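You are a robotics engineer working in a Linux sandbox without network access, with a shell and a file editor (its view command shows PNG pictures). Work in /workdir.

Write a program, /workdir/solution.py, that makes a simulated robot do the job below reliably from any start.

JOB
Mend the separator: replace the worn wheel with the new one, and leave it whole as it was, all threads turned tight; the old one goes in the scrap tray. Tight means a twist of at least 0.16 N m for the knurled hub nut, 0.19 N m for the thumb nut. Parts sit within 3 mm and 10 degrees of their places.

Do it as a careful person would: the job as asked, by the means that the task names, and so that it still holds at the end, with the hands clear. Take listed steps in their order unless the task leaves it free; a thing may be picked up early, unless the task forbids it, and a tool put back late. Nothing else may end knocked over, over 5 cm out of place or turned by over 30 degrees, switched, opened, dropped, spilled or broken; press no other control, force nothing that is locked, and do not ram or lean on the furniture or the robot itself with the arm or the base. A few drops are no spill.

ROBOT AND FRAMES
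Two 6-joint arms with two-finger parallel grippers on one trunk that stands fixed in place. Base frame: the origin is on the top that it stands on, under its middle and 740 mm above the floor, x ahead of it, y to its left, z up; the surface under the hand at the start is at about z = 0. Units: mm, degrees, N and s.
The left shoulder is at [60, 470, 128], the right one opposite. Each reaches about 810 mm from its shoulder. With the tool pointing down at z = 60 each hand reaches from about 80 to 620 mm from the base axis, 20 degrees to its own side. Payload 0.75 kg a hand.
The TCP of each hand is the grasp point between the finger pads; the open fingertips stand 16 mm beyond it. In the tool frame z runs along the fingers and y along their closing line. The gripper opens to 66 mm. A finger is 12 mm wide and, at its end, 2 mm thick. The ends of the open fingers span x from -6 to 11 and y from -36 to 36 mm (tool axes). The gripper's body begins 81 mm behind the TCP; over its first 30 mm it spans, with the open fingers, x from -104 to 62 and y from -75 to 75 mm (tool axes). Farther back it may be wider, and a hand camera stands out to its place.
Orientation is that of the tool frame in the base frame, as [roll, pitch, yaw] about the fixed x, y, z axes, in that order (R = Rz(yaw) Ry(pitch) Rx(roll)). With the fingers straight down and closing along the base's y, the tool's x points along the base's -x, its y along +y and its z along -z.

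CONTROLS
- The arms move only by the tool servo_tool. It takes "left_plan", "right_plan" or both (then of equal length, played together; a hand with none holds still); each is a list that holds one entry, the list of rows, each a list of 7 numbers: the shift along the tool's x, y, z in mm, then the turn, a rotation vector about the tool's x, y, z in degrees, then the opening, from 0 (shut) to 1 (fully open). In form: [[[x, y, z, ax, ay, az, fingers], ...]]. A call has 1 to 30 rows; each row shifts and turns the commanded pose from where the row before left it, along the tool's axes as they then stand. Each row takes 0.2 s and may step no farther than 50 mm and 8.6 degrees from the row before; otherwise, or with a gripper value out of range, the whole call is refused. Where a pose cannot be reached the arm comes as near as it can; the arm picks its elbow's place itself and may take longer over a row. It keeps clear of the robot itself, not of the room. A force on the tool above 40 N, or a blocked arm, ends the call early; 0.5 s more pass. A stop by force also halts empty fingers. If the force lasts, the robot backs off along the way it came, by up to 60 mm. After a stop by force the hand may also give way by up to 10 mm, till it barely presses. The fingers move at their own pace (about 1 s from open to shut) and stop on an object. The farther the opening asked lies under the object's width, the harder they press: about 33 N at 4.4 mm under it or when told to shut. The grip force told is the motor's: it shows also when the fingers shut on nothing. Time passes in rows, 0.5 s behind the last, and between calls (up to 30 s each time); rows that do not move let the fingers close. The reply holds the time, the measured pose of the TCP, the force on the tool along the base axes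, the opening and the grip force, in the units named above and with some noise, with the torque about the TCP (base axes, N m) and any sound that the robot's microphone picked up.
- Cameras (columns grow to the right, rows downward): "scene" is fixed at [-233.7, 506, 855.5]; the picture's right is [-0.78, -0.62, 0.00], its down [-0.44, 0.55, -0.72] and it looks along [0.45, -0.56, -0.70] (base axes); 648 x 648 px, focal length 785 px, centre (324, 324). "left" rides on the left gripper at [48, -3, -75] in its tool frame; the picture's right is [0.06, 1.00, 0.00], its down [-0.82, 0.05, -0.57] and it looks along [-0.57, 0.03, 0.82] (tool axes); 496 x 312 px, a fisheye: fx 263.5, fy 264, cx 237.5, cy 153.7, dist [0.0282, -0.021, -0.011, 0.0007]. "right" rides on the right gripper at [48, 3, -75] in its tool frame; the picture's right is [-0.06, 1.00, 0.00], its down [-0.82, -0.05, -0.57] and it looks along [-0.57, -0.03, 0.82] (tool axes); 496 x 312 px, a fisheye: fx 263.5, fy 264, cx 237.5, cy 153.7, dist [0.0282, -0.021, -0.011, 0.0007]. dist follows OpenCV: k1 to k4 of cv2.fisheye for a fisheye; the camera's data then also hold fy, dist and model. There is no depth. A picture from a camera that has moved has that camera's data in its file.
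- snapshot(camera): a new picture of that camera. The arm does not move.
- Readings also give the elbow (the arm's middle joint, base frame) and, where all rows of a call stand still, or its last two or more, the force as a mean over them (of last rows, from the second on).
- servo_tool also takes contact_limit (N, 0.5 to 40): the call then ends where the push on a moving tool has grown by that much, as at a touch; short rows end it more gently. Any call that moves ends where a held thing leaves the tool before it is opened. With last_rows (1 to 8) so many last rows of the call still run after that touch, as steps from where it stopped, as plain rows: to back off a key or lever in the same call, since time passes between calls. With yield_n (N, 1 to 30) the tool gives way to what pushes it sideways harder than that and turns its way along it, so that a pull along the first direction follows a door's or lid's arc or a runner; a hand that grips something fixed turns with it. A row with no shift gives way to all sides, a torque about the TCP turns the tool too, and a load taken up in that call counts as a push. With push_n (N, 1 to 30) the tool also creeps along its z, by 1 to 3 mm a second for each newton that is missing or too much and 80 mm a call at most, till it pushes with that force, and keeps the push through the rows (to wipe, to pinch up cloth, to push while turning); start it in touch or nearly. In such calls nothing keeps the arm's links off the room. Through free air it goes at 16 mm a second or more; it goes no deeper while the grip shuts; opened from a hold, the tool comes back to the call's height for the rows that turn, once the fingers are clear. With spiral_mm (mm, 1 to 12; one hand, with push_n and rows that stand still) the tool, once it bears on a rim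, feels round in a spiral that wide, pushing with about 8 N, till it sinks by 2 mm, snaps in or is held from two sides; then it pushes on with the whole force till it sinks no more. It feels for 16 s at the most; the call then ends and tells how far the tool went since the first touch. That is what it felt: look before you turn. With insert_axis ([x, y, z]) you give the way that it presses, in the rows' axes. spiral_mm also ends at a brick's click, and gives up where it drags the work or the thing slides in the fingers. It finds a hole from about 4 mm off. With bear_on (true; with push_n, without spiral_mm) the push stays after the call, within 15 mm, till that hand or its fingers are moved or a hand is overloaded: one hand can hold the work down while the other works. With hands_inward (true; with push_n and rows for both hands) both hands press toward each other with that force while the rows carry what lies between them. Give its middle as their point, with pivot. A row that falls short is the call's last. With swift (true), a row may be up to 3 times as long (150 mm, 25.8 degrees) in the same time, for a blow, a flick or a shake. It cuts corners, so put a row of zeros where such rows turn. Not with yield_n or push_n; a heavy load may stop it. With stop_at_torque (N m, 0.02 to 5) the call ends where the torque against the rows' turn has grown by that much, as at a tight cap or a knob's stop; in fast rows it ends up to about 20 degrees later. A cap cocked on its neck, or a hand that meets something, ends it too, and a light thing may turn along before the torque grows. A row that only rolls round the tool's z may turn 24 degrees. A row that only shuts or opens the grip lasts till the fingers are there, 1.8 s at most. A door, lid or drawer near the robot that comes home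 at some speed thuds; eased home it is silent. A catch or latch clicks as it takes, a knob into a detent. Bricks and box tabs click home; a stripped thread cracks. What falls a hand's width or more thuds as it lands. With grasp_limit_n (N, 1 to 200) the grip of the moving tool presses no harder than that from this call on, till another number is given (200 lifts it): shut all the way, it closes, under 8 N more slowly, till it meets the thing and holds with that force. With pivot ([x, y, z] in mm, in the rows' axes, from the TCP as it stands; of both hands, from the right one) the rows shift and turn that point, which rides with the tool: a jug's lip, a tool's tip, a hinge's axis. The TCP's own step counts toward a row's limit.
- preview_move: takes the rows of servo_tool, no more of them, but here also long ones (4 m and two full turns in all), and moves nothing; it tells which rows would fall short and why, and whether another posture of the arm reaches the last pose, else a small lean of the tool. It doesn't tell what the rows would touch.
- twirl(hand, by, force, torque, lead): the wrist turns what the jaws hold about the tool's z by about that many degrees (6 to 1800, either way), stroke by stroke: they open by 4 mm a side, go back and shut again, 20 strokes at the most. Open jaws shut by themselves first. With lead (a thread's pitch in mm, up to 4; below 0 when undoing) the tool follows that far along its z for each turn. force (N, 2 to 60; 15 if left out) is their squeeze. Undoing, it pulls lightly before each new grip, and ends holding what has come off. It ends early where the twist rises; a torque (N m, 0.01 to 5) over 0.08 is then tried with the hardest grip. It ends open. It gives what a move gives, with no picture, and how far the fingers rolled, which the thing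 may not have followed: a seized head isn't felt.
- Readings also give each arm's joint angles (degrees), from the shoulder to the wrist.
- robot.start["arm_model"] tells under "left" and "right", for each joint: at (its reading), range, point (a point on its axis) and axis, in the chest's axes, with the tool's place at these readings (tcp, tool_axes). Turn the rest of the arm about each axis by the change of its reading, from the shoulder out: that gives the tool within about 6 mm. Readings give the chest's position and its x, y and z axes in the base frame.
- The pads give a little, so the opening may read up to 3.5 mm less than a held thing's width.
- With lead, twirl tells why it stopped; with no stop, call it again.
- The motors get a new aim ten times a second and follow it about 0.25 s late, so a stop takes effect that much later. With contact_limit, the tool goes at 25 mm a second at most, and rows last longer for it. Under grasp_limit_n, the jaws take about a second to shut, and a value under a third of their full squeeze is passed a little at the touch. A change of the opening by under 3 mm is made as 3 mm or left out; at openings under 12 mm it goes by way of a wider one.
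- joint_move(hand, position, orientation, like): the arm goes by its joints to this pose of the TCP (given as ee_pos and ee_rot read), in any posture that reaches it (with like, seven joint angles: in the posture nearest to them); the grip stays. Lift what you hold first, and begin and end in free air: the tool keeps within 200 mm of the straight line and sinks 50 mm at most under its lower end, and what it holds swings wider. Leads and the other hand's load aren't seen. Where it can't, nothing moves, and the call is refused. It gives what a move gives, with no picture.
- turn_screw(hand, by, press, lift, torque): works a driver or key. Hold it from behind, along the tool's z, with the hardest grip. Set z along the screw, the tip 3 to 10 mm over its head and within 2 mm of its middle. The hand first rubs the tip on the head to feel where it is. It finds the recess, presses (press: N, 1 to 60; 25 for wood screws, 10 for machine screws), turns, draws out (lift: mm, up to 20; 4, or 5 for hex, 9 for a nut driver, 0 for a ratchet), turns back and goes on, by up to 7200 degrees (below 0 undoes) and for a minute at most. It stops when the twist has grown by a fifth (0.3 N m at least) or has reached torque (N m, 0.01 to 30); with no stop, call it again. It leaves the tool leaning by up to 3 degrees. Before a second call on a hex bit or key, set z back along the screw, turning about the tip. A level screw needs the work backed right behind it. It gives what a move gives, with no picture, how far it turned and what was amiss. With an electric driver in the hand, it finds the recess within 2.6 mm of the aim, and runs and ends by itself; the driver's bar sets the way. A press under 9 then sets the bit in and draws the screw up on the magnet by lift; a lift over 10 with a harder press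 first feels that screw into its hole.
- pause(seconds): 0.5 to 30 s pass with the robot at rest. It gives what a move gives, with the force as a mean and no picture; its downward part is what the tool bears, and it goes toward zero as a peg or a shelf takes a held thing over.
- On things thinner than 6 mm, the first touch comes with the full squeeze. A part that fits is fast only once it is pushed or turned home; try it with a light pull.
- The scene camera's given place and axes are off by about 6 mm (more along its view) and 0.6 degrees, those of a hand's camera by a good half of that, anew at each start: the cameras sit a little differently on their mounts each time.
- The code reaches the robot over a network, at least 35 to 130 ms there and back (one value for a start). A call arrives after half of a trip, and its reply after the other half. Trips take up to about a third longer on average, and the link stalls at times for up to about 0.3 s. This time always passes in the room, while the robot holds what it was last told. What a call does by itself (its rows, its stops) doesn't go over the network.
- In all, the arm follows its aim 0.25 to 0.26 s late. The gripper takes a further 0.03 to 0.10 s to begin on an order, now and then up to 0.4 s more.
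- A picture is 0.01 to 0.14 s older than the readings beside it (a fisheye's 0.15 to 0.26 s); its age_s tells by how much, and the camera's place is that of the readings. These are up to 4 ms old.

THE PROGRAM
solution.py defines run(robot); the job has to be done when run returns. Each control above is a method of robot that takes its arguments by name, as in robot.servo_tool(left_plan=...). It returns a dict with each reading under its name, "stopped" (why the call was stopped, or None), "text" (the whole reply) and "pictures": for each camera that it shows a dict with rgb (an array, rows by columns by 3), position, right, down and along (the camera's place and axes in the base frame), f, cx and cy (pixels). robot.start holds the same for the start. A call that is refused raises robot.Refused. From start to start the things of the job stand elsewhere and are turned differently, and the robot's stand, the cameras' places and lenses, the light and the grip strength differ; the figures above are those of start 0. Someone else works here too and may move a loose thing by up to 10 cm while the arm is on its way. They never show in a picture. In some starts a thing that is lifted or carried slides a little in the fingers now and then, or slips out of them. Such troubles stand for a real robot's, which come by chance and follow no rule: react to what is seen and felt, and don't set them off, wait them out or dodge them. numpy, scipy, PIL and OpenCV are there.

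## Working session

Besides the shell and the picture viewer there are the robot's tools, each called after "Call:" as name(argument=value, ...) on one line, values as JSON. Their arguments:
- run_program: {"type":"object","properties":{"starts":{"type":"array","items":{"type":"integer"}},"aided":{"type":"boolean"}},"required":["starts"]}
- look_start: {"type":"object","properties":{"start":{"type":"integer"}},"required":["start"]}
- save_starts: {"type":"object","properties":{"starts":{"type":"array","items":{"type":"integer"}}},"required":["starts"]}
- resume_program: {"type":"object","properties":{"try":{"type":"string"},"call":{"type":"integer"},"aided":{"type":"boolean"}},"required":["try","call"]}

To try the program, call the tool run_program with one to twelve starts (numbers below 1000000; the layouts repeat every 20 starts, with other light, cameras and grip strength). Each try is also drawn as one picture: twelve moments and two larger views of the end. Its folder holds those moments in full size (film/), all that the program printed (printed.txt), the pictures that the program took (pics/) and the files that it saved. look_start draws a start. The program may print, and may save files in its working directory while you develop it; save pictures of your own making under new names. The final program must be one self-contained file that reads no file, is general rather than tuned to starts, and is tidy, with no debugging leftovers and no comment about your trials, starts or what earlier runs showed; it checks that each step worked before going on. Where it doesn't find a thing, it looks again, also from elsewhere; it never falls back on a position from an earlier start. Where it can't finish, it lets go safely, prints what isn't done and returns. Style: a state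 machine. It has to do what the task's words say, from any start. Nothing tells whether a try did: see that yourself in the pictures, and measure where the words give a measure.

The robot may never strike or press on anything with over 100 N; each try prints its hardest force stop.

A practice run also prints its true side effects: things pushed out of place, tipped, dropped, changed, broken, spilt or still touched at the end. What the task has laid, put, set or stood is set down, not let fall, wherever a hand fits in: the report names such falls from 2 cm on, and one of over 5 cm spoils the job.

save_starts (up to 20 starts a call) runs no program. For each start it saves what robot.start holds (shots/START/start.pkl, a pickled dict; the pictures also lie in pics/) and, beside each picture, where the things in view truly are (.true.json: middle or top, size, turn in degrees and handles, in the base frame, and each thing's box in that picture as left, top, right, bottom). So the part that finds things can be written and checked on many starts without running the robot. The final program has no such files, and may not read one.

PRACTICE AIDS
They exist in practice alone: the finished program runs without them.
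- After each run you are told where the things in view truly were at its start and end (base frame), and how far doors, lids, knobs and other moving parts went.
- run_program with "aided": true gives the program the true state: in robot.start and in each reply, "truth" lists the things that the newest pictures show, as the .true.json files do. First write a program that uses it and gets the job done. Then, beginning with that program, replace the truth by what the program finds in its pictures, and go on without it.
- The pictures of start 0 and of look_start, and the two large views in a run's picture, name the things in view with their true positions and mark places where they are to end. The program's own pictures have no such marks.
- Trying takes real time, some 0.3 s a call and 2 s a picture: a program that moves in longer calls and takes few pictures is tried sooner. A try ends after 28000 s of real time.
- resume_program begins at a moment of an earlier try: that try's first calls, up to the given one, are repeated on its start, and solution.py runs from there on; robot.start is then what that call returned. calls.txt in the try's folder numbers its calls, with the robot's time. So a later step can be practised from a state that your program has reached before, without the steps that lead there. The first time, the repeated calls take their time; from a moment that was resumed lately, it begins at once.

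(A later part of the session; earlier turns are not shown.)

```bash
cd /workdir && cat src/g_bench.py
```

```text
# ------------------------------------------------------------------------------------- bench

WORK_MIDDLE, WORK_REACH = np.array([250.0, 60.0, 0.0]), 380.0     # the part of the table searched
SWEEP = (*product((250, 20, -200), (360, 260, 160, 70)), (470, 300), (680, 260))    # all of it, as (y, x)
HOVER = 45.0                                # a hand looks at a part from this far off its grasp
TILTS = range(-45, 46, 9)                   # of a hand that takes a part as it lies
PLAIN = 7.0                                 # a flat face looks less rough than this from close by
# How far a thing may be shifted and turned from where it is thought to be.
ON_TABLE, ON_SEAT = (4, 4, 1.2, 0.6, 0.6, 8), (0.5, 0.5, 4, 1.5, 1.5, 3)
LYING, ANYHOW = (4, 4, 1.5, 8, 8, 10), (4, 4, 3, 9, 9, 10)
# Looks at the separator that calibrate an arm: how far back, how high, and the hand's yaw.
CALIBRATION = ((45, 225, 0), (85, 190, 0), (50, 195, 50), (50, 195, -60), (35, 185, 0))


def site_of(values):
    x, y, yaw = values[SITE]
    return upright((x, y, 0), yaw)


def stands(placed):
    """Whether a part stands upright on the table, or on the floor of the tray."""
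    return lean_of(placed) < 8 and placed[2, 3] < TRAY_FLOOR + 5


def backed_off(tool, distance=HOVER):
    return tool @ pose((0, 0, -distance))


class Bench:
    """What stands where; how the hands get about in it, and how they find things."""

    def __init__(self, robot):
        self.robot = robot
        self.left, self.right = Arm(robot, "left"), Arm(robot, "right")
        self.base, self.site = base_shape(), None       # the separator's body, and its pose
        self.fixed = [(trunk_shape([self.left.shoulder, self.right.shoulder]), np.eye(4))]
        self.tray = Part("scrap tray", tray_shape(), ((0, -15), (105, 38)), period=180, where=LOST)
        wheel = dict(seat=(0, 0, PLATE_TOP), hold=30, width=30, turns=SIDE_TURNS, leans=(0, 90, 137, 180))
        self.worn = Part("worn wheel", wheel_shape(27.8), ((0, 35), (120, 80)), **wheel)
        self.wheel = Part("new wheel", wheel_shape(28.3), ((0, 78), (999, 300)), period=360,
                          marked=wheel_shape(28.3, True), where=LOST, **wheel)
        self.guard = Part("wheel guard", guard_shape(), ((45, 55), (999, 115)), (0, 0, 112), 31.5, 17.5,
                          period=180, leans=(0, 30, 138, 160))
        thumb = dict(hold=24, width=25.5, leans=(0, 47, 90, 180), pitch=1.0, twist=0.19)
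        self.thumb_nuts = [Part(f"{side} thumb nut", thumb_nut_shape(), ((0, -15), (100, 35)), (0, y, 117),
                                **thumb) for side, y in (("right", -POST), ("left", POST))]
        collar = Part("spacer collar", collar_shape(), ((0, -300), (999, -5)), (0, 0, 72), 20.5, 25, SIDE_TURNS,
                      leans=(0, 90))
        hub_nut = Part("hub nut", hub_nut_shape(), ((60, -10), (999, 85)), (0, 0, 83), 22.5, 29.5,
                       leans=(0, 90, 180), pitch=1.25, twist=0.16, shiny=True)
        self.stack = [collar, hub_nut, self.guard, *self.thumb_nuts]    # all that follows the wheel
        self.parts = [self.worn, self.wheel, *self.stack]
        self.overview = []                  # the left arm's first views of the table
        self.unknown = []                   # what a hand has met where nothing was known to be

    def seat(self, part, rise=0.0):
        return self.site @ pose(np.add(part.seat, (0, 0, rise)))

    def things(self, but=None):
        """All that is known to stand on the table, as shapes with their poses."""
        return self.fixed + [(part.shape, part.pose) for part in (*self.parts, self.tray)
                             if part is not but and part.pose is not None and part.where not in (HELD, LOST)]

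    def hiding(self, arm, but):
        """All that may hide a thing from an arm's camera."""
        held = [(arm.load.shape, arm.load_pose)] if arm.load and arm.load is not but else []
        return self.things(but) + held

    # getting about

    def gap(self, points, but=None):
        """How far these points stay from all that stands about."""
        middle, gaps = points.mean(0), [50.0]
        span = norm(points[:, :2] - middle[:2]).max() + 50
        for shape, placed in self.things(but) + self.unknown:
            if norm(placed[:2, 3] - middle[:2]) < span + shape.radius:
                gaps.append(shape.gap(carry(inverse(placed), points)))
        return min(gaps)

    def hand_gap(self, tool, part, width):
        """The room round a hand that opens on a part; its fingertips need the least."""
        points = hand_points(min(width + 12, FULL_OPEN))
        tips, rest = carry(tool, points[points[:, 2] >= 0]), carry(tool, points[points[:, 2] < 0])
        return min(3 * self.gap(tips, part), self.gap(rest, part), 2 * rest[:, 2].min())

    def route(self, arm, target):
        """Poses that lead to a target: up, across at the lowest clear height or round the pole, down."""
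        points = hand_points(min(max(arm.opening, arm.grip * FULL_OPEN), FULL_OPEN))
        if arm.load:
            points = np.vstack([points, carry(arm.offset, arm.load.shape.corners)])

        def room(tool):
            swept = carry(tool, points)
            return min(self.gap(swept), swept[:, 2].min())

        def at(stop, level):
            x, y, wrist, *tilt = stop
            return arm.within_reach(hand_down((x, y, level), arm.bearing((x, y)) + wrist, tilt))

        def climbs(tool, stop, level):
            rise = at(stop, level)[:3, 3] - tool[:3, 3]
            least = min(room(tool), 2)
            return all(room(shifted(tool, unit(rise) * far)) >= least for far in np.arange(15, norm(rise), 15))

        start, end = (np.r_[one[:2, 3], arm.wrist(one), tilt_of(one)] for one in (arm.pose, target))
        aside = np.maximum((start + end)[:2] / 2, (190, -np.inf))
        detour = [start, np.r_[aside, start[2:]], np.r_[aside, end[2:]], end]
        lowest, best = max(arm.place[2], target[2, 3]), (-1.0, None)
        for level in [lowest, *(z for z in (100, 140, 170, 185, 210) if z > lowest + 5)]:
            if not (climbs(arm.pose, start, level) and climbs(target, end, level)):
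                break
            for stops in ([start, end], detour):
                way = [at(start, level)]
                for one, other in zip(stops, stops[1:]):
                    count = int(max(norm((other - one)[:2]) / 30, norm((other - one)[2:]) / 8)) + 1
                    way += [at(stop, level) for stop in np.linspace(one, other, count + 1)[1:]]
                gap = min(map(room, way))
                if gap > 12:
                    return way
                if gap > best[0] + 1:
                    best = gap, way
        if best[0] < 2:
            raise Trouble(f"there is no clear way to {np.round(target[:3, 3])}")
        return best[1]

    def travel(self, arm, target, rest=0):
        other = self.right if arm is self.left else self.left
        if abs(other.place[1] - other.shoulder[1]) > 120:
            self.withdraw(other)
        self.go(arm, target, rest)

    def go(self, arm, target, rest=0):
        way, here = self.route(arm, target), arm.pose
        way = [one for one in way if min(norm(difference(one, end)) for end in (here, target)) > 4]
        arm.move(*way, target, rest=rest)

    def withdraw(self, arm):
        """Take a hand up in front of its own shoulder, out of the other's way."""
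        self.go(arm, hand_down((arm.shoulder[0] + 240, 0.93 * arm.shoulder[1], 270)))

    # looking

    def looks(self, arm, place, height, aside=0.0):
        """Views of a place from above and from several sides, as far as the hand has room."""
        farthest = WORK_MIDDLE[0] + 90 if self.site is None else self.site[0, 3] + 40
        for yaw in (0, -90, 90, 180):
            spot = np.r_[place[:2], height] + rot((0, 0, yaw)) @ (-30, aside, 0)
            spot[0] = min(spot[0], farthest)
            tool = arm.within_reach(hand_down(spot, yaw), 15)
            eye = inverse(tool @ arm.mount(arm.values))
            column, row = Lens(arm.lens_data).project(carry(eye, place))
            if (arm.reaches(tool, 14) and 20 < column < 476 and 25 < row < 200
                    and self.gap(carry(tool, hand_points(FULL_OPEN))) > 15):
                arm.grip = 0.0 if arm.load else 1.0
                self.travel(arm, tool, rest=2)
                yield arm.view()

    def look_at(self, arm, place, height, aside=0.0):
        for view in self.looks(arm, place, height, aside):
            return view
        raise Trouble(f"the {arm.side} hand can't look at {np.round(place)}")

    def nearer(self, place):
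        """The arm that is to look at a place: the left one wherever it gets near."""
        nearest = self.left.within_reach(hand_down((*place[:2], 80)))
        return self.left if norm(nearest[:2, 3] - place[:2]) < 70 else self.right

    def views(self, near=None):
        """Views of the table, one after the other, each with the middle and reach to search."""
        if near is None:
            yield from ((view, WORK_MIDDLE, WORK_REACH) for view in self.overview)
        else:
            near, arm = np.r_[near[:2], 0], self.nearer(near)
            aside = -170 if arm.load else 0
            yield from ((view, near, 170.0) for view in islice(self.looks(arm, near, 220, aside), 2))
            self.withdraw(arm)
        data = self.robot.snapshot(camera="scene")["pictures"]["scene"]
        yield View(Picture(data), Lens(data), camera_pose(data)), WORK_MIDDLE, WORK_REACH
        for y, x in SWEEP:
            arm, place = self.left if y > 0 else self.right, np.array([x, y, 0.0])
            yield from ((view, place, 260.0) for view in islice(self.looks(arm, place, 220), 1))

    def measure(self, views, part, guess, others):
        """Fit a part near a guess. Gives how well it fits, from 0 to 1, and its pose."""
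        if stands(guess):
            placed, support = fit_pose(views, part.shape, guess, ON_TABLE, others, reaches=(8, 5, 3, 2))
        else:
            spread = ANYHOW if part.underside(guess) > 2 else LYING
            placed, support = fit_pose(views, part.shape, guess, spread, others, pivot=pose(part.middle(guess)))
        if stands(placed):
            placed = upright(placed[:3, 3], yaw_of(placed))
            if part.marked and support > 0.5:
                placed = best_turn(views, part.marked, placed, np.arange(0, 360, 2.5))
                placed = fit_pose(views, part.marked, placed, (1, 1, 0.5, 0.1, 0.1, 2), others)[0]
        return support, placed

    def vacant(self, part, placed):
        """Whether a part can lie so: in nothing else, and not in the air."""
        corners = carry(placed, part.shape.corners)
        return part is self.tray or (self.gap(part.middle(placed)[None], part) > 1
                                     and -7 < min(corners[:, 2].min(), self.gap(corners, part)) < 8)

    def sight(self, arm, view, part, reach):
        """A thing's pose, sought within `reach` of where it was; None if it isn't there.

        Which way up a shiny part stands is told by its upper face: only its top is plain.
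        """
        last = part.overturned(part.pose) if part.shiny and lean_of(part.pose) > 165 else part.pose
        middle = part.middle(last) * (1, 1, 0)
        turns = np.arange(-30, 31, 6) if part.period == 180 or lean_of(last) > 20 else (0,)
        rests = [upright((0, 0, 0), turn) @ shifted(last, -middle) for turn in turns]
        for _, guess in view.search(part, middle, reach, rests):
            if self.vacant(part, guess):
                support, placed = self.measure([view], part, guess, self.hiding(arm, part))
                if support > 0.6:
                    top = carry(placed, 2 * part.shape.middle)
                    wrong_way = part.shiny and lean_of(placed) < 15 and view.roughness(top) > PLAIN
                    return part.overturned(placed) if wrong_way else placed
        return None

    def doubt(self, views, part, placed):
        """How much better a shiny part must fit where other things' edges may pass for its own."""
        return 0.23 * max(view.crowded(part, placed, self.things(part)) for view in views) if part.shiny else 0.0

    def likely(self, view, part, centre, reach, leans):
        """Poses in which one view may show a part, on the table or on the separator; the best first."""
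        areas = [(centre, reach, leans)]
        if part.pose is not None and part is not self.tray and norm(centre - self.site[:3, 3]) < reach + 80:
            levels = [PLATE_TOP + 1, PLATE_TOP + 10, 117.0]
            areas += [(self.site[:3, 3] + (0, 0, z), 80, (*leans, 25)) for z in levels]
        found = []
        for middle, span, tried in areas:
            for lean in tried:
                for score, guess in view.search(part, middle, span, part.rests(lean)):
                    if score > 0.22 and self.vacant(part, guess):
                        support, placed = self.measure([view], part, guess, self.things(part))
                        merit = score + support + 0.05 * stands(placed)
                        if merit > 0.9:
                            found.append((merit - self.doubt([view], part, placed), placed))
        return [placed for _, placed in sorted(found, key=lambda entry: -entry[0])]

    def pinpoint(self, part, guess, leans):
        """Look at a place from several sides. Gives the part's pose, if the views agree on one there."""
        shape, place = part.shape, part.middle(guess)
        arm = self.ready(self.nearer(place))
        views = list(islice(self.looks(arm, place, max(place[2] + 100, 165), -170 if arm.load else 0), 3))
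        step = 1.2 + min(shape.radius, 40) / 12
        shifts = grid((24, step), (24, step), (10, 5)) + (*place[:2], 5 * round(part.underside(guess) / 5))
        shifts, found = shifts[shifts[:, 2] > -1], []
        for lean in leans if views else ():
            blur = max(1.4, round(200 * step / norm(views[0].camera[:3, 3] - place)))
            rests = part.rests(lean, yaw_of(guess) + np.arange(-12, 13, 6))
            scores = np.array([sum(view.scores([(shape, shifted(rest, shifts.mean(0)))], shifts - shifts.mean(0),
                                               blur, 40, True) for view in views) for rest in rests])
            for level in (shifts[:, 2] < 1, shifts[:, 2] > 1):
                if level.any():
                    rest, shift = np.unravel_index((scores * level).argmax(), scores.shape)
                    support, placed = self.measure(views, part, shifted(rests[rest], shifts[shift]),
                                                   self.hiding(arm, part))
                    coloured = np.concatenate([view.coloured(part, placed) for view in views])
                    if (support > 0.54 + self.doubt(views, part, placed) and coloured.sum() > 0.35 * len(coloured)
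                            and self.vacant(part, placed)):
                        evidence = sum(view.evidence(part, placed) for view in views)
                        found.append((evidence * (support - 0.5 + 0.03 * (shifts[shift, 2] < 1)), placed))
        return max(found, key=lambda entry: entry[0])[1] if found else None

    def locate(self, part):
        """Find a thing: near where it was last, then everywhere. One that has fallen may lie anyhow."""
        fallen = part.pose is not None and part is not self.tray
        leans = np.arange(0, part.leans[-1] + 1, 22.5) if fallen else (0,)
        tried = []
        for view, centre, reach in self.views(None if part.pose is None else part.pose[:3, 3]):
            for guess in self.likely(view, part, centre, reach, part.leans if fallen else (0,))[:4]:
                if all(norm(part.middle(guess) - place) > 18 for place in tried):
                    tried.append(part.middle(guess))
                    placed = self.pinpoint(part, guess, leans)
                    if placed is not None:
                        return placed
        raise Trouble(f"the {part.name} can't be found")

    def see_seated(self, view, part, rises=(0.0,)):
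        """How far a part stands above its seat, on its peg; None if it isn't seen there."""
        fits = [fit_pose([view], part.shape, self.seat(part, rise), ON_SEAT, self.things(part)) for rise in rises]
        placed, support = max(fits, key=lambda fit: fit[1])
        return placed[2, 3] - part.seat[2] if support > 0.6 and lean_of(placed) < 6 else None

    def look_at_seat(self, part):
        """The same, looked at from above and, failing that, from another side."""
        for view in islice(self.looks(self.left, self.seat(part)[:3, 3], max(part.peg + 60, 170)), 2):
            rise = self.see_seated(view, part, range(0, 17, 4))
            if rise is not None:
                return rise
        return None

    def see_grip(self, arm):
        """Measure the part in the fingers; whether it could be made out."""
        view, part, tool = arm.view(), arm.load, arm.pose
        guess, pinch = arm.load_pose, tool @ pose((0, 0, TIP - 3))
        marked = part.period and lean_of(guess) < 20
        shape = (marked and part.marked) or part.shape
        shifts = grid((4.8, 0.6), (1.2, 0.6), (9, 1.5))
        scores = view.scores([(shape, guess)], shifts @ tool[:3, :3].T) - 0.004 * norm(shifts)
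        start = shifts[scores.argmax()]
        if marked:
            moved = shifted(guess, tool[:3, :3] @ start)
            guess = shifted(best_turn([view], shape, moved, np.arange(-12, 12.1, 1.5)), -tool[:3, :3] @ start)
        placed, support = fit_pose([view], shape, guess, (3, 1, 4, 1.5, 4, 3), (), start, pinch)
        change = difference(placed, guess)
        if abs(change[2]) < 1.8 and norm(change[3:5]) < 3:
            placed, support = fit_pose([view], shape, guess, (2, 1, 0.6, 0.7, 0.7, 3), (), start * (1, 1, 0), pinch)
        if support > 0.5:
            arm.offset = inverse(tool) @ placed
        return support > 0.5

    def in_tray(self, part):
        return (np.abs(carry(inverse(self.tray.pose), part.middle(part.pose))) < (50, 65, 35)).all()

    def note(self, part, placed):
        """Note where a thing was seen, and what that means for it."""
        if placed is None:
            part.where = LOST
            return
        part.pose, part.where = placed, LOOSE
        if part is self.worn and self.in_tray(part):
            part.where = SCRAPPED
        elif part is not self.tray and (self.in_tray(part) or self.fitting_grasp(part, placed) is None):
            part.where = ASTRAY

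    # the separator

    def find_separator(self):
        """Find the separator by its guard, and calibrate the left arm on it."""
        guard = pose(self.guard.seat)
        rests = [upright((0, 0, guard[2, 3]), yaw) for yaw in range(-18, 19, 6)]
        start = self.left.view(self.robot.start["pictures"]["left"]), WORK_MIDDLE, WORK_REACH
        for view, centre, reach in chain([start], self.views()):
            for score, guess in view.search(self.guard, centre, reach, rests, 1):
                if score > 0.5 and self.calibrate(self.left, guess @ inverse(guard)):
                    self.fixed += [(self.base, self.site), self.find_leaflet()]
                    return
        raise Trouble("the separator can't be found")

    def find_leaflet(self):
        """The leaflet's shape, and the pose behind the separator in which the first views show it."""
        shape, shifts, found = leaflet_shape(), grid((120, 6), (200, 10), (0, 1)), []
        for yaw in np.arange(-20, 21, 2.5):
            placed = self.site @ upright((170, 0, 0), yaw) @ pose(turn=(0, -LEAFLET_SLOPE, 0))
            scores = sum(view.scores([(shape, placed)], shifts, 2.5, anywhere=True) for view in self.overview)
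            found.append((scores.max(), shifted(placed, shifts[scores.argmax()])))
        return shape, max(found, key=lambda entry: entry[0])[1]

    def calibrate(self, arm, guess):
        """Calibrate an arm on views of the separator; the left one also fixes its place."""
        before = arm.values.copy(), arm.covariance.copy()
        mounted = [part for part in self.parts if part.where == SEATED]
        sought = self.guard if self.guard in mounted else None

        def things(values, _):
            site = site_of(values)
            return [(part.shape, site @ pose(part.seat)) for part in mounted] + [(self.base, site)]

        arm.values[SITE] = *guess[:2, 3], yaw_of(guess)
        if arm is self.right:
            arm.covariance[SITE, SITE] = np.diag([1.5, 1.5, 0.3]) ** 2
        good, taken = 0, []
        for back, height, turn in CALIBRATION:
            site = site_of(arm.values)
            yaw = turn if arm is self.left else 70 + 0.7 * turn
            place = carry(site @ upright((0, 0, 0), yaw), (-back, 0, height))
            arm.grip = 1.0
            self.travel(arm, arm.within_reach(hand_down(place, yaw_of(site) + yaw), 15), rest=2)
            view, start = arm.view(), arm.values.copy()
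            taken.append((view, arm.joints))
            if not good:
                shifts = grid((39, 1.5), (39, 1.5), (16, 4))
                mark = (sought.shape, site @ pose(sought.seat)) if sought else (self.base, site)
                shift = shifts[view.scores([mark], shifts, most=80).argmax()]
                start[SITE][:2] += shift[:2]
                start[STAND][0] -= shift[2]
            reaches = (10, 8, 6, 4, 3, 2, 2) if good < 2 else (6, 4, 3, 2, 2)
            good += arm.learn(view.picture, things, start, reaches)
        if good < 4:
            arm.values, arm.covariance = before
            return False
        if arm is self.left:
            self.site = site_of(arm.values)
            self.overview = [View(view.picture, view.lens, arm.true_pose(joints) @ arm.mount(arm.values))
                             for view, joints in (taken[2], taken[3], taken[0])]
            for part in mounted:
                part.pose = self.seat(part)
        arm.calibrated = True
        return True

    def ready(self, arm):
        if not arm.calibrated and not self.calibrate(arm, self.site):
            raise Trouble(f"the {arm.side} arm can't be calibrated")
        return arm

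    # choosing

    def feasible(self, arm, part, tool, width, room=8.0):
        """Whether a hand reaches a grasp, and has room there and on the way in."""
        return all(arm.reaches(one) and self.hand_gap(one, part, width) > room
                   for one in (tool, backed_off(tool)))

    def fitting_grasp(self, part, placed):
        """A pose in which the left hand can take a standing part, and then put it on."""
        seat = self.seat(part)
        for turn in part.turns if stands(placed) else ():
            tool = part.grasp(placed, yaw_of(placed) + turn)
            if (self.feasible(self.left, part, tool, part.width)
                    and (part.pitch or self.left.reaches(part.grasp(seat, yaw_of(seat) + turn)))):
                return tool
        return None

    def any_grasp(self, arm, part, placed, room):
        """A tool pose on a part, as nearly from its top as there is room for, and the width there."""
        def rank(grasp):
            tool = grasp[0]
            return self.askew(part, placed, tool) + 40 * abs(tool[2, 1]) + 5 * abs(tool[2, 0])

        grasps = [part.pinch(placed, closing, tilt) for closing in part.closings(placed) for tilt in TILTS]
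        for tool, width in sorted(grasps, key=rank):
            lowest = carry(tool, (3, 0, TIP))[2] - (width / 2 + 8) * abs(tool[2, 1])
            if (lean_of(tool) > 127 and width < FULL_OPEN - 8 and lowest > part.underside(placed)
                    and self.feasible(arm, part, tool, width, room)):
                return tool, width
        return None

    def rough_grasp(self, part):
        """An arm that gets at a part as it lies, its tool pose, and the width there."""
        for room in (10, 4, 1.5):
            grasps = [(arm, self.any_grasp(arm, part, part.pose, room)) for arm in (self.left, self.right)]
            grasps = [(arm, *grasp) for arm, grasp in grasps if grasp]
            if grasps:
                return min(grasps, key=lambda grasp: round(self.askew(part, part.pose, grasp[1]) / 12))
        part.where = LOST
        raise Trouble(f"no hand gets at the {part.name}")

    @staticmethod
    def askew(part, placed, tool):
        """The angle between the fingers and the way down a part's axis."""
        angle = 180 - lean_of(inverse(tool) @ placed)
        return min(angle, 180 - angle) if part.leans[-1] == 90 else angle

    def releases(self, arm):
        """How the held part can be set down, as (its pose on letting go, its pose at rest).

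        It is turned toward upright as far as the table leaves room for the tilted hand; failing that,
        onto its side.
        """
        part, tool = arm.load, hand_down((0, 0, 0))
        held, hand = tool @ arm.offset, hand_points(arm.opening + 14)
        if part.leans[-1] == 90 and held[2, 2] < 0:
            held = part.overturned(held)
            arm.offset = inverse(tool) @ held
        axis = held[:3, 2]
        goals = [((0, 0, 1), 80)] if part is self.guard else [((0, 0, 1), 30), (unit(axis * (1, 1, 0)), 8)]
        for goal, slack in (*goals, ((0, 0, -1), 30), (axis, 1)):
            angle = np.degrees(np.arccos(np.clip(axis @ goal, -1, 1)))
            pivot = unit(np.cross(axis, goal))
            for turn in np.arange(min(angle, 66), max(angle - slack, -1), -3):
                placed = part.grounded(pose(turn=turn * pivot) @ held)
                if carry(placed @ inverse(arm.offset), hand[hand[:, 2] < 0])[:, 2].min() > 9:
                    rest = part.grounded(pose(turn=angle * pivot) @ held)
                    yield [shifted(one, -part.middle(one) * (1, 1, 0)) for one in (placed, rest)]

    def free_spot(self, arm):
        """Where to set the held part down: on the robot's side of the separator, with room round it."""
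        part, centre = arm.load, self.site[:3, 3]
        spots = centre + grid((280, 20), (280, 20), (0, 1))
        spots = spots[(spots[:, 0] > 50) & (spots[:, 0] < centre[0] + 20)]
        spots = sorted(spots, key=lambda spot: norm(spot - centre - (-80, 40, 0)))
        spots = [spot for spot in spots if self.gap(spot + np.array([(0, 0, 5), (0, 0, 20)])) > 40]
        for (release, rest), room in product(self.releases(arm), (32, 16, 12)):
            for spot, yaw in product(spots, range(0, -360, -45)):
                placed, resting = upright(spot, yaw) @ release, upright(spot, yaw) @ rest
                if (self.gap(carry(resting, part.shape.corners)) > room
                        and self.feasible(arm, part, placed @ inverse(arm.offset), arm.span, room / 2.5)
                        and (room < 16 or self.handy(part, resting))):
                    return placed, resting
        raise Trouble(f"there is no room for the {part.name}")

    def handy(self, part, placed):
        """Whether a part that lies so can be taken as is needed next, and is in no other's way."""
        if stands(placed):
            if self.fitting_grasp(part, placed) is None:
                return False
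        else:
            grasp = self.any_grasp(self.left, part, placed, 8)
            if grasp is None or self.askew(part, placed, grasp[0]) > min(lean_of(placed) - 35, 138):
                return False
        self.unknown.append((part.shape, placed))
        sooner = [other for other in self.parts[:self.parts.index(part)] if other.where == LOOSE]
        free = all(self.fitting_grasp(other, other.pose) is not None for other in sooner)
        self.unknown.pop()
        return free
```

```bash
cd /workdir && cat src/h_job.py
```

```text
# --------------------------------------------------------------------------------------- job

THREAD_TURNS = 6.0                          # a nut leaves its thread after about so many turns
STROKE = 2 * WRIST_LIMIT
TWIST_MARGIN = 0.10                         # nuts are turned this much tighter than they must be
SEAT_MARGIN = 3.2                           # a part measured higher than this isn't on its seat
MOST_TROUBLES, MOST_REPEATS, MOST_STEPS = 20, 4, 200


class Job:
    """The state machine. Each state is a method, and returns the next one, or None at the end."""

    def __init__(self, robot):
        self.robot, self.bench = robot, Bench(robot)
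        self.arm, self.part = self.bench.left, None     # the arm at work, and the part in question
        self.drags = []                     # the wrist's own friction, as read in free turns

    def run(self):
        state, troubles = self.survey, Counter()
        for _ in range(MOST_STEPS):
            try:
                state = state()
            except (Trouble, self.robot.Refused) as trouble:
                print(f"{state.__name__}: {trouble}")
                troubles[str(trouble)] += 1
                hopeless = troubles[str(trouble)] >= MOST_REPEATS or sum(troubles.values()) > MOST_TROUBLES
                state = None if hopeless else self.recover
            if state is None:
                break
        self.finish()

    # states

    def survey(self):
        """Calibrate the hand cameras, and find the separator."""
        bench = self.bench
        for arm in (bench.left, bench.right):
            if not arm.find_fingers(self.robot.start["pictures"][arm.side]):
                bench.withdraw(arm)
                if not arm.find_fingers():
                    raise Trouble(f"the {arm.side} camera doesn't see its fingers")
        bench.find_separator()
        return self.choose

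    def choose(self):
        """Pick the next step from where the parts are."""
        bench = self.bench
        if bench.site is None:
            return self.survey
        self.arm = bench.left
        clamped = [bench.guard for nut in bench.thumb_nuts if nut.where == SEATED]
        for where, part in product((LOST, ASTRAY), (bench.tray, *bench.parts)):
            if part.where == where and (where == LOST or part not in clamped):
                self.part = part
                return self.find if where == LOST else self.fetch
        due = [part for part in (bench.wheel, *bench.stack) if not part.done]
        above = [part for part in bench.parts if due and part.where == SEATED
                 and (part is bench.worn or part.seat[2] > due[0].seat[2])]
        if above:
            self.part = above[-1]
            return self.unscrew if self.part.pitch else self.lift_off
        if bench.worn.where != SCRAPPED:
            self.part = bench.worn
            return self.fetch
        if not due:
            return self.inspect
        self.part = due[0]
        return self.screw_down if self.part.where == SEATED else self.fetch

    def find(self):
        """Look for a thing whose place isn't known: on its peg, if it was near that, or elsewhere."""
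        bench, part = self.bench, self.part
        if part is not bench.tray and part.pose is not None:
            near_peg = norm((part.pose - bench.seat(part))[:2, 3]) < 25
            rise = bench.look_at_seat(part) if near_peg else None
            if rise is not None:
                return self.found_on_peg(rise)
        bench.note(part, bench.locate(part))
        return self.choose

    def unscrew(self):
        """Turn a nut back, stroke by stroke, till a light pull lifts it."""
        arm, part = self.arm, self.part
        part.tight = False
        self.approach(arm.bearing(part.pose[:3, 3]) - WRIST_LIMIT)
        for _ in range(13):
            self.regrip(-WRIST_LIMIT)
            self.turn_nut(STROKE)
            if arm.moment[2] > -0.2:
                self.follow_thread(STROKE)
            if self.turns_left() > 0.85 * THREAD_TURNS and self.comes_free():
                return self.draw_off
        raise Trouble(f"the {part.name} doesn't come off")

    def lift_off(self):
        """Take hold of a part that only rests on its seat."""
        part = self.part
        yaw = yaw_of(part.pose) + part.turns[0]
        self.approach(yaw)
        self.arm.settle(part.grasp(part.pose, yaw))
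        self.close_on_part(part.width)
        return self.draw_off

    def draw_off(self):
        """Draw the gripped part up, clear of its stud or spindle."""
        bench, arm, part = self.bench, self.arm, self.part
        self.take_up()
        above = bench.seat(part, part.peg + 10 - part.seat[2])
        arm.move(part.grasp(above, yaw_of(arm.pose)), step=5)
        return self.scrap if part is bench.worn else self.park

    def park(self):
        """Set the held part down on a free spot of the table, as nearly upright as can be."""
        placed, resting = self.bench.free_spot(self.arm)
        try:
            self.set_down(placed, resting)
        except Trouble:
            if self.arm.load:
                self.bench.unknown.append((self.part.shape, resting))
            raise
        return self.choose

    def scrap(self):
        """Look at the scrap tray, carry the worn wheel low over its rim, and set it down."""
        bench, arm, part, tray = self.bench, self.arm, self.part, self.bench.tray
        bench.note(tray, bench.sight(arm, bench.look_at(arm, tray.pose[:3, 3], 175, -170), tray, 20))
        if tray.where == LOST:
            bench.note(tray, bench.locate(tray))
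        halfway = (bench.site[:3, 3] + tray.pose[:3, 3]) / 2
        for turn in ANY_TURN:
            held = hand_down((0, 0, 0), yaw_of(tray.pose) + turn) @ arm.offset
            placed, low = (part.grounded(shifted(held, place - part.middle(held)), level)
                           for place, level in ((tray.pose[:3, 3], TRAY_FLOOR), (halfway, 46)))
            if bench.feasible(arm, part, placed @ inverse(arm.offset), arm.span):
                if bench.feasible(arm, part, low @ inverse(arm.offset), arm.span):
                    bench.travel(arm, low @ inverse(arm.offset))
                self.set_down(placed, placed)
                return self.choose
        raise Trouble("the hand has no room at the scrap tray")

    def fetch(self):
        """Look at a part from close by, and pick it up."""
        bench, part = self.bench, self.part
        tool = bench.fitting_grasp(part, part.pose) if part.where == LOOSE else None
        direct = tool is not None
        arm, tool, width = (bench.left, tool, part.width) if direct else bench.rough_grasp(part)
        self.arm = bench.ready(arm)
        arm.grip = (width + 16) / FULL_OPEN
        bench.travel(arm, backed_off(tool), rest=2)
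        last = part.pose
        seen = bench.sight(arm, arm.view(), part, 22 if stands(last) else 7)
        part.missed = seen is None and stands(last) and not part.missed
        if part.missed:
            part.where = LOST
            return self.choose
        seen = last if seen is None else seen
        bench.note(part, seen)
        shift, turn = part.middle(seen) - part.middle(last), difference(seen, last)[5]
        if norm(shift) > 8 or abs(turn) > (8 if stands(seen) else 20) or seen[:3, 2] @ last[:3, 2] < 0:
            return self.choose
        tool = shifted(tool, shift, (0, 0, turn))
        arm.grip = (width + 12) / FULL_OPEN
        arm.move(backed_off(tool, 20))
        self.reach_round(tool)
        arm.settle(tool)
        self.close_on_part(width)
        self.take_up()
        arm.move(backed_off(arm.pose, 32), step=12)
        if part is bench.worn and arm is bench.left:
            return self.scrap
        return self.put_on if direct else self.park

    def put_on(self):
        """Thread the held part over its stud or spindle; where it lands on the tip, feel for the way."""
        bench, arm, part = self.bench, self.arm, self.part
        bench.travel(arm, self.over_peg(18), rest=1)
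        for attempt in range(4):
            bench.see_grip(arm)
            if (abs(arm.offset[2, 3] - part.hold) > 5 or lean_of(arm.offset) < 175
                    or part.pitch and norm(arm.offset[:2, 3]) > 2.8):
                print(f"the {part.name} sits badly in the fingers")
                return self.park
            arm.move(self.over_peg(5), step=8)
            arm.settle(self.over_peg(4), within=0.8, height=2.8)
            if attempt or part.pitch:
                arm.push(8, spiral_mm=3)
            else:
                arm.push(6)
            if part.pitch:
                return self.start_thread
            if arm.load_pose[2, 3] < part.peg - 4:
                return self.press_home
            arm.move(self.over_peg(18), step=5, rest=1)
        raise Trouble(f"the {part.name} doesn't go on")

    def press_home(self):
        """Work a part down to its seat. Turning it to and fro lets the wheel find the drive pin."""
        bench, arm, part = self.bench, self.arm, self.part

        def rise():
            return arm.load_pose[2, 3] - part.seat[2]

        if rise() > SEAT_MARGIN + (PIN_TOP - PLATE_TOP) * (part is bench.wheel):
            arm.push(8, spiral_mm=3)
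        for turn in () if part is bench.guard else (6, -12, 19, -26, 26, -19):
            if rise() > SEAT_MARGIN:
                arm.roll(turn, step=1.0, push_n=6, stop_at_torque=0.2)
                arm.push(8)
        if rise() > SEAT_MARGIN:
            raise Trouble(f"the {part.name} stops above its seat")
        self.let_go()
        return self.check_seated

    def start_thread(self):
        """Give a nut its first turn under a light push, and try it with a pull."""
        arm, part = self.arm, self.part
        offset, arm.load = arm.offset, None
        part.where, part.pose = SEATED, self.bench.seat(part, THREAD_TURNS * part.pitch)
        self.turn_nut(-WRIST_LIMIT - arm.wrist(arm.pose), step=16, push_n=5, stop_at_torque=0.15)
        if arm.stopped:
            print(f"the {part.name} is cocked on its thread")
            return self.unscrew
        if self.comes_free():
            arm.load, arm.offset, part.where = part, offset, HELD
            raise Trouble(f"the {part.name} hasn't taken its thread")
        self.follow_thread(-STROKE)
        return self.screw_down

    def screw_down(self):
        """Run a nut down with a light grip till the twist rises; then turn it tight."""
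        arm, part = self.arm, self.part
        if norm(arm.place - part.grasp(part.pose, 0)[:3, 3]) > 8:
            self.approach(arm.bearing(part.pose[:3, 3]) + WRIST_LIMIT)
        early = 0
        for _ in range(10):
            self.regrip(WRIST_LIMIT, force=14)
            self.turn_nut(-STROKE, step=20 if self.turns_left() > 2.5 else 11, stop_at_torque=0.1)
            self.follow_thread(arm.wrist(arm.pose) - WRIST_LIMIT)
            stiff = arm.stopped or arm.moment[2] > self.drag() + 0.1
            if stiff and self.turns_left() > 2:
                early += 1
                if early > 2:
                    break
            elif (stiff or self.turns_left() == 0) and self.tighten():
                part.tight = True
                self.let_go()
                return self.check_seated
        part.where = LOST
        raise Trouble(f"the {part.name} doesn't run down")

    def check_seated(self):
        """See from above how the part just put on sits."""
        rise = self.rise_in(self.arm.view())
        return self.choose if rise < SEAT_MARGIN else self.found_on_peg(rise)

    def inspect(self):
        """A last look at the guard with its nuts, and at the worn wheel in the tray."""
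        bench, arm = self.bench, self.arm
        view = bench.look_at(arm, bench.guard.pose[:3, 3], 195)
        for part in (bench.guard, *bench.thumb_nuts):
            self.part = part
            rise = self.rise_in(view)
            if rise > SEAT_MARGIN:
                return self.found_on_peg(rise)
        view = bench.look_at(arm, bench.tray.pose[:3, 3], 175)
        for part in (bench.tray, bench.worn):
            bench.note(part, bench.sight(arm, view, part, 30))
        return None if bench.worn.where == SCRAPPED and bench.tray.where == LOOSE else self.choose

    def recover(self):
        """After a trouble: draw the hand back, and carry on with what it still holds."""
        arm = self.arm
        if not arm.load and arm.grip == 0:
            arm.open(arm.opening + 12, grasp_limit_n=200)
        arm.move(arm.within_reach(backed_off(arm.pose, np.clip(175 - arm.place[2], 0, 65))), step=6)
        if not arm.load:
            return self.choose
        self.part = arm.load
        return self.park

    def finish(self):
        """Set down what is still held, take the hands clear, and tell what isn't done."""
        bench = self.bench
        steps = [self.recover] if self.arm.grip == 0 else []
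        steps += [self.park] if self.arm.load else []
        for step in (*steps, partial(bench.withdraw, bench.left), partial(bench.withdraw, bench.right)):
            try:
                step()
            except (Trouble, self.robot.Refused) as trouble:
                print(f"finish: {trouble}")
        undone = [] if bench.worn.where == SCRAPPED else ["the worn wheel isn't in the scrap tray"]
        for part in (bench.wheel, *bench.stack):
            if part.where != SEATED:
                undone.append(f"the {part.name} isn't on its seat")
            elif part.pitch and not part.tight:
                undone.append(f"the {part.name} hasn't been turned tight")
        print("Not done: " + "; ".join(undone) + "." if undone else "The separator is mended.")

    # what several states share

    def rise_in(self, view):
        """How far the part stands above its seat; a view that doesn't show it down is checked by others."""
        part = self.part
        rise = self.bench.see_seated(view, part)
        if rise is None or rise > SEAT_MARGIN:
            rise = self.bench.look_at_seat(part)
        if rise is None:
            part.where, part.tight = LOST, False
            raise Trouble(f"the {part.name} isn't seen on its seat")
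        return rise

    def found_on_peg(self, rise):
        """Note how high a part was seen on its peg. One that isn't down is taken off again."""
        part = self.part
        part.where, part.tight = SEATED, False
        if rise < SEAT_MARGIN:
            part.pose = self.bench.seat(part)
            return self.choose
        print(f"the {part.name} stands {rise:.0f} mm above its seat")
        part.pose = self.bench.seat(part, rise)
        return self.unscrew if part.pitch else self.lift_off

    def approach(self, yaw):
        """Bring the open fingers down round the part on its peg."""
        arm, part = self.arm, self.part
        if arm.grip == 0:
            arm.open(part.width + 12)
        arm.grip = (part.width + 12) / FULL_OPEN
        self.bench.travel(arm, part.grasp(part.pose, yaw, 22))
        self.reach_round(part.grasp(part.pose, yaw))

    def reach_round(self, tool):
        """Go the last bit to a grasp, feeling for anything in the way."""
        self.arm.lower(tool, tool[2, 3] + 4, limit=12)
        if self.arm.place[2] > tool[2, 3] + 5:
            self.part.where = LOST
            raise Trouble(f"the fingers met something above the {self.part.name}")

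    def close_on_part(self, width, force=200):
        self.arm.shut(force)
        if not max(width - 6, 1.5) < self.arm.opening < width + 2.5:
            self.part.where, self.part.tight = LOST, False
            raise Trouble(f"the fingers missed the {self.part.name}")

    def take_up(self):
        """Note that the gripped part now goes with the hand, midway between the fingers."""
        arm, part = self.arm, self.part
        arm.load, part.where = part, HELD
        arm.offset = inverse(arm.pose) @ part.pose
        arm.offset[1, 3] -= part.middle(arm.offset)[1]

    def over_peg(self, height):
        """The tool pose that holds the part over its peg: turned as it was, or a nut for a full stroke."""
        arm, part = self.arm, self.part
        seat = self.bench.seat(part)
        wound = arm.bearing(seat[:3, 3]) + WRIST_LIMIT - yaw_of(arm.pose) + yaw_of(arm.load_pose)
        placed = upright((*seat[:2, 3], part.peg + height), wound if part.pitch else yaw_of(seat))
        return placed @ inverse(arm.offset)

    def let_go(self):
        arm, part = self.arm, self.part
        arm.open(part.width + 16, grasp_limit_n=200)
        part.where, part.pose = SEATED, self.bench.seat(part)
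        arm.settle(part.grasp(part.pose, yaw_of(arm.pose)), within=3, height=8)
        arm.move(part.grasp(part.pose, yaw_of(arm.pose), 40), step=15, rest=1)

    def set_down(self, placed, resting):
        """Lower the held part into a pose, let go, and look at it."""
        bench, arm, part = self.bench, self.arm, self.part
        in_hand = inverse(arm.offset)

        def tool(above):
            return shifted(placed, (0, 0, above)) @ in_hand

        def height():
            return carry(arm.load_pose, part.shape.corners)[:, 2].min() - level

        level = carry(placed, part.shape.corners)[:, 2].min()
        bench.travel(arm, tool(34 if level > 1 else 22), rest=1)
        bench.see_grip(arm)
        floor = arm.place[2] - height()
        arm.lower(shifted(tool(0), (0, 0, floor - tool(0)[2, 3] - 8)), floor + 2.5)
        if height() > 9:
            raise Trouble(f"something is in the way of the {part.name} at {np.round(placed[:2, 3])}")
        part.pose = shifted(resting, (part.middle(arm.load_pose) - part.middle(placed)) * (1, 1, 0))
        part.where = LOOSE
        arm.open(arm.opening + 15)
        arm.move(backed_off(arm.pose), step=15, rest=1)
        bench.note(part, bench.sight(arm, arm.view(), part, 20))

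    def regrip(self, wrist, force=200):
        """Let go of the nut, turn the wrist to this angle, and take the nut again."""
        arm, part = self.arm, self.part
        if arm.grip == 0:
            arm.relax()
            arm.open(part.width + 11)
        turn = wrist - arm.wrist(arm.pose)
        if abs(turn) > 5:
            arm.roll(turn)
        if abs(turn) > 90:
            self.drags.append(-arm.moment[2] * np.sign(turn))
        arm.settle(part.grasp(part.pose, yaw_of(arm.pose)), within=1.2, height=1.5, tries=4)
        self.close_on_part(part.width, force)

    def turn_nut(self, turn, **options):
        self.arm.roll(turn, **options)
        if self.arm.opening < self.part.width - 6:
            self.part.where = LOST
            raise Trouble(f"the fingers have slipped off the {self.part.name}")

    def drag(self):
        return max(float(np.mean(self.drags)), 0.03) if self.drags else 0.08

    def turns_left(self):
        """How many turns a nut stands above its seat."""
        return (self.part.pose[2, 3] - self.part.seat[2]) / self.part.pitch

    def follow_thread(self, turn):
        """Note how far a nut has risen, or sunk, by a turn."""
        turns = np.clip(self.turns_left() + turn / 360, 0, THREAD_TURNS)
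        self.part.pose = self.bench.seat(self.part, turns * self.part.pitch)

    def comes_free(self):
        """Pull lightly at the gripped nut; whether it came up."""
        arm, part = self.arm, self.part
        start, pulled = arm.place, 0.0
        for pull in (4.5, 2, 2, 2, 2, 2):
            arm.nudge((0, 0, pull))
            pulled += pull
            if arm.place[2] > start[2] + 2.5:
                part.pose = shifted(part.pose, arm.place - start)
                return True
            if arm.force[2] < -10:
                break
        arm.relax(pulled)
        return False

    def tighten(self):
        """Turn the nut on in small steps with the full grip; whether the twist has reached its goal.

        Where the fingers slip short of the margin, a twist well above the least will do.
        """
        arm, part = self.arm, self.part
        self.regrip(max(arm.wrist(arm.pose), 45))
        least, twists = part.twist + self.drag(), [0.0]
        while arm.wrist(arm.pose) > 10 - WRIST_LIMIT and sum(twist > least for twist in twists) < 25:
            self.turn_nut(-np.clip((least + TWIST_MARGIN - twists[-1]) / 0.04, 2, 5), step=2.5, rest=3)
            twists.append(arm.moment[2])
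            if np.mean(twists[-2:]) > least + TWIST_MARGIN:
                return True
        return np.mean(sorted(twists)[-10:]) > least + TWIST_MARGIN / 2


def run(robot):
    Job(robot).run()
```

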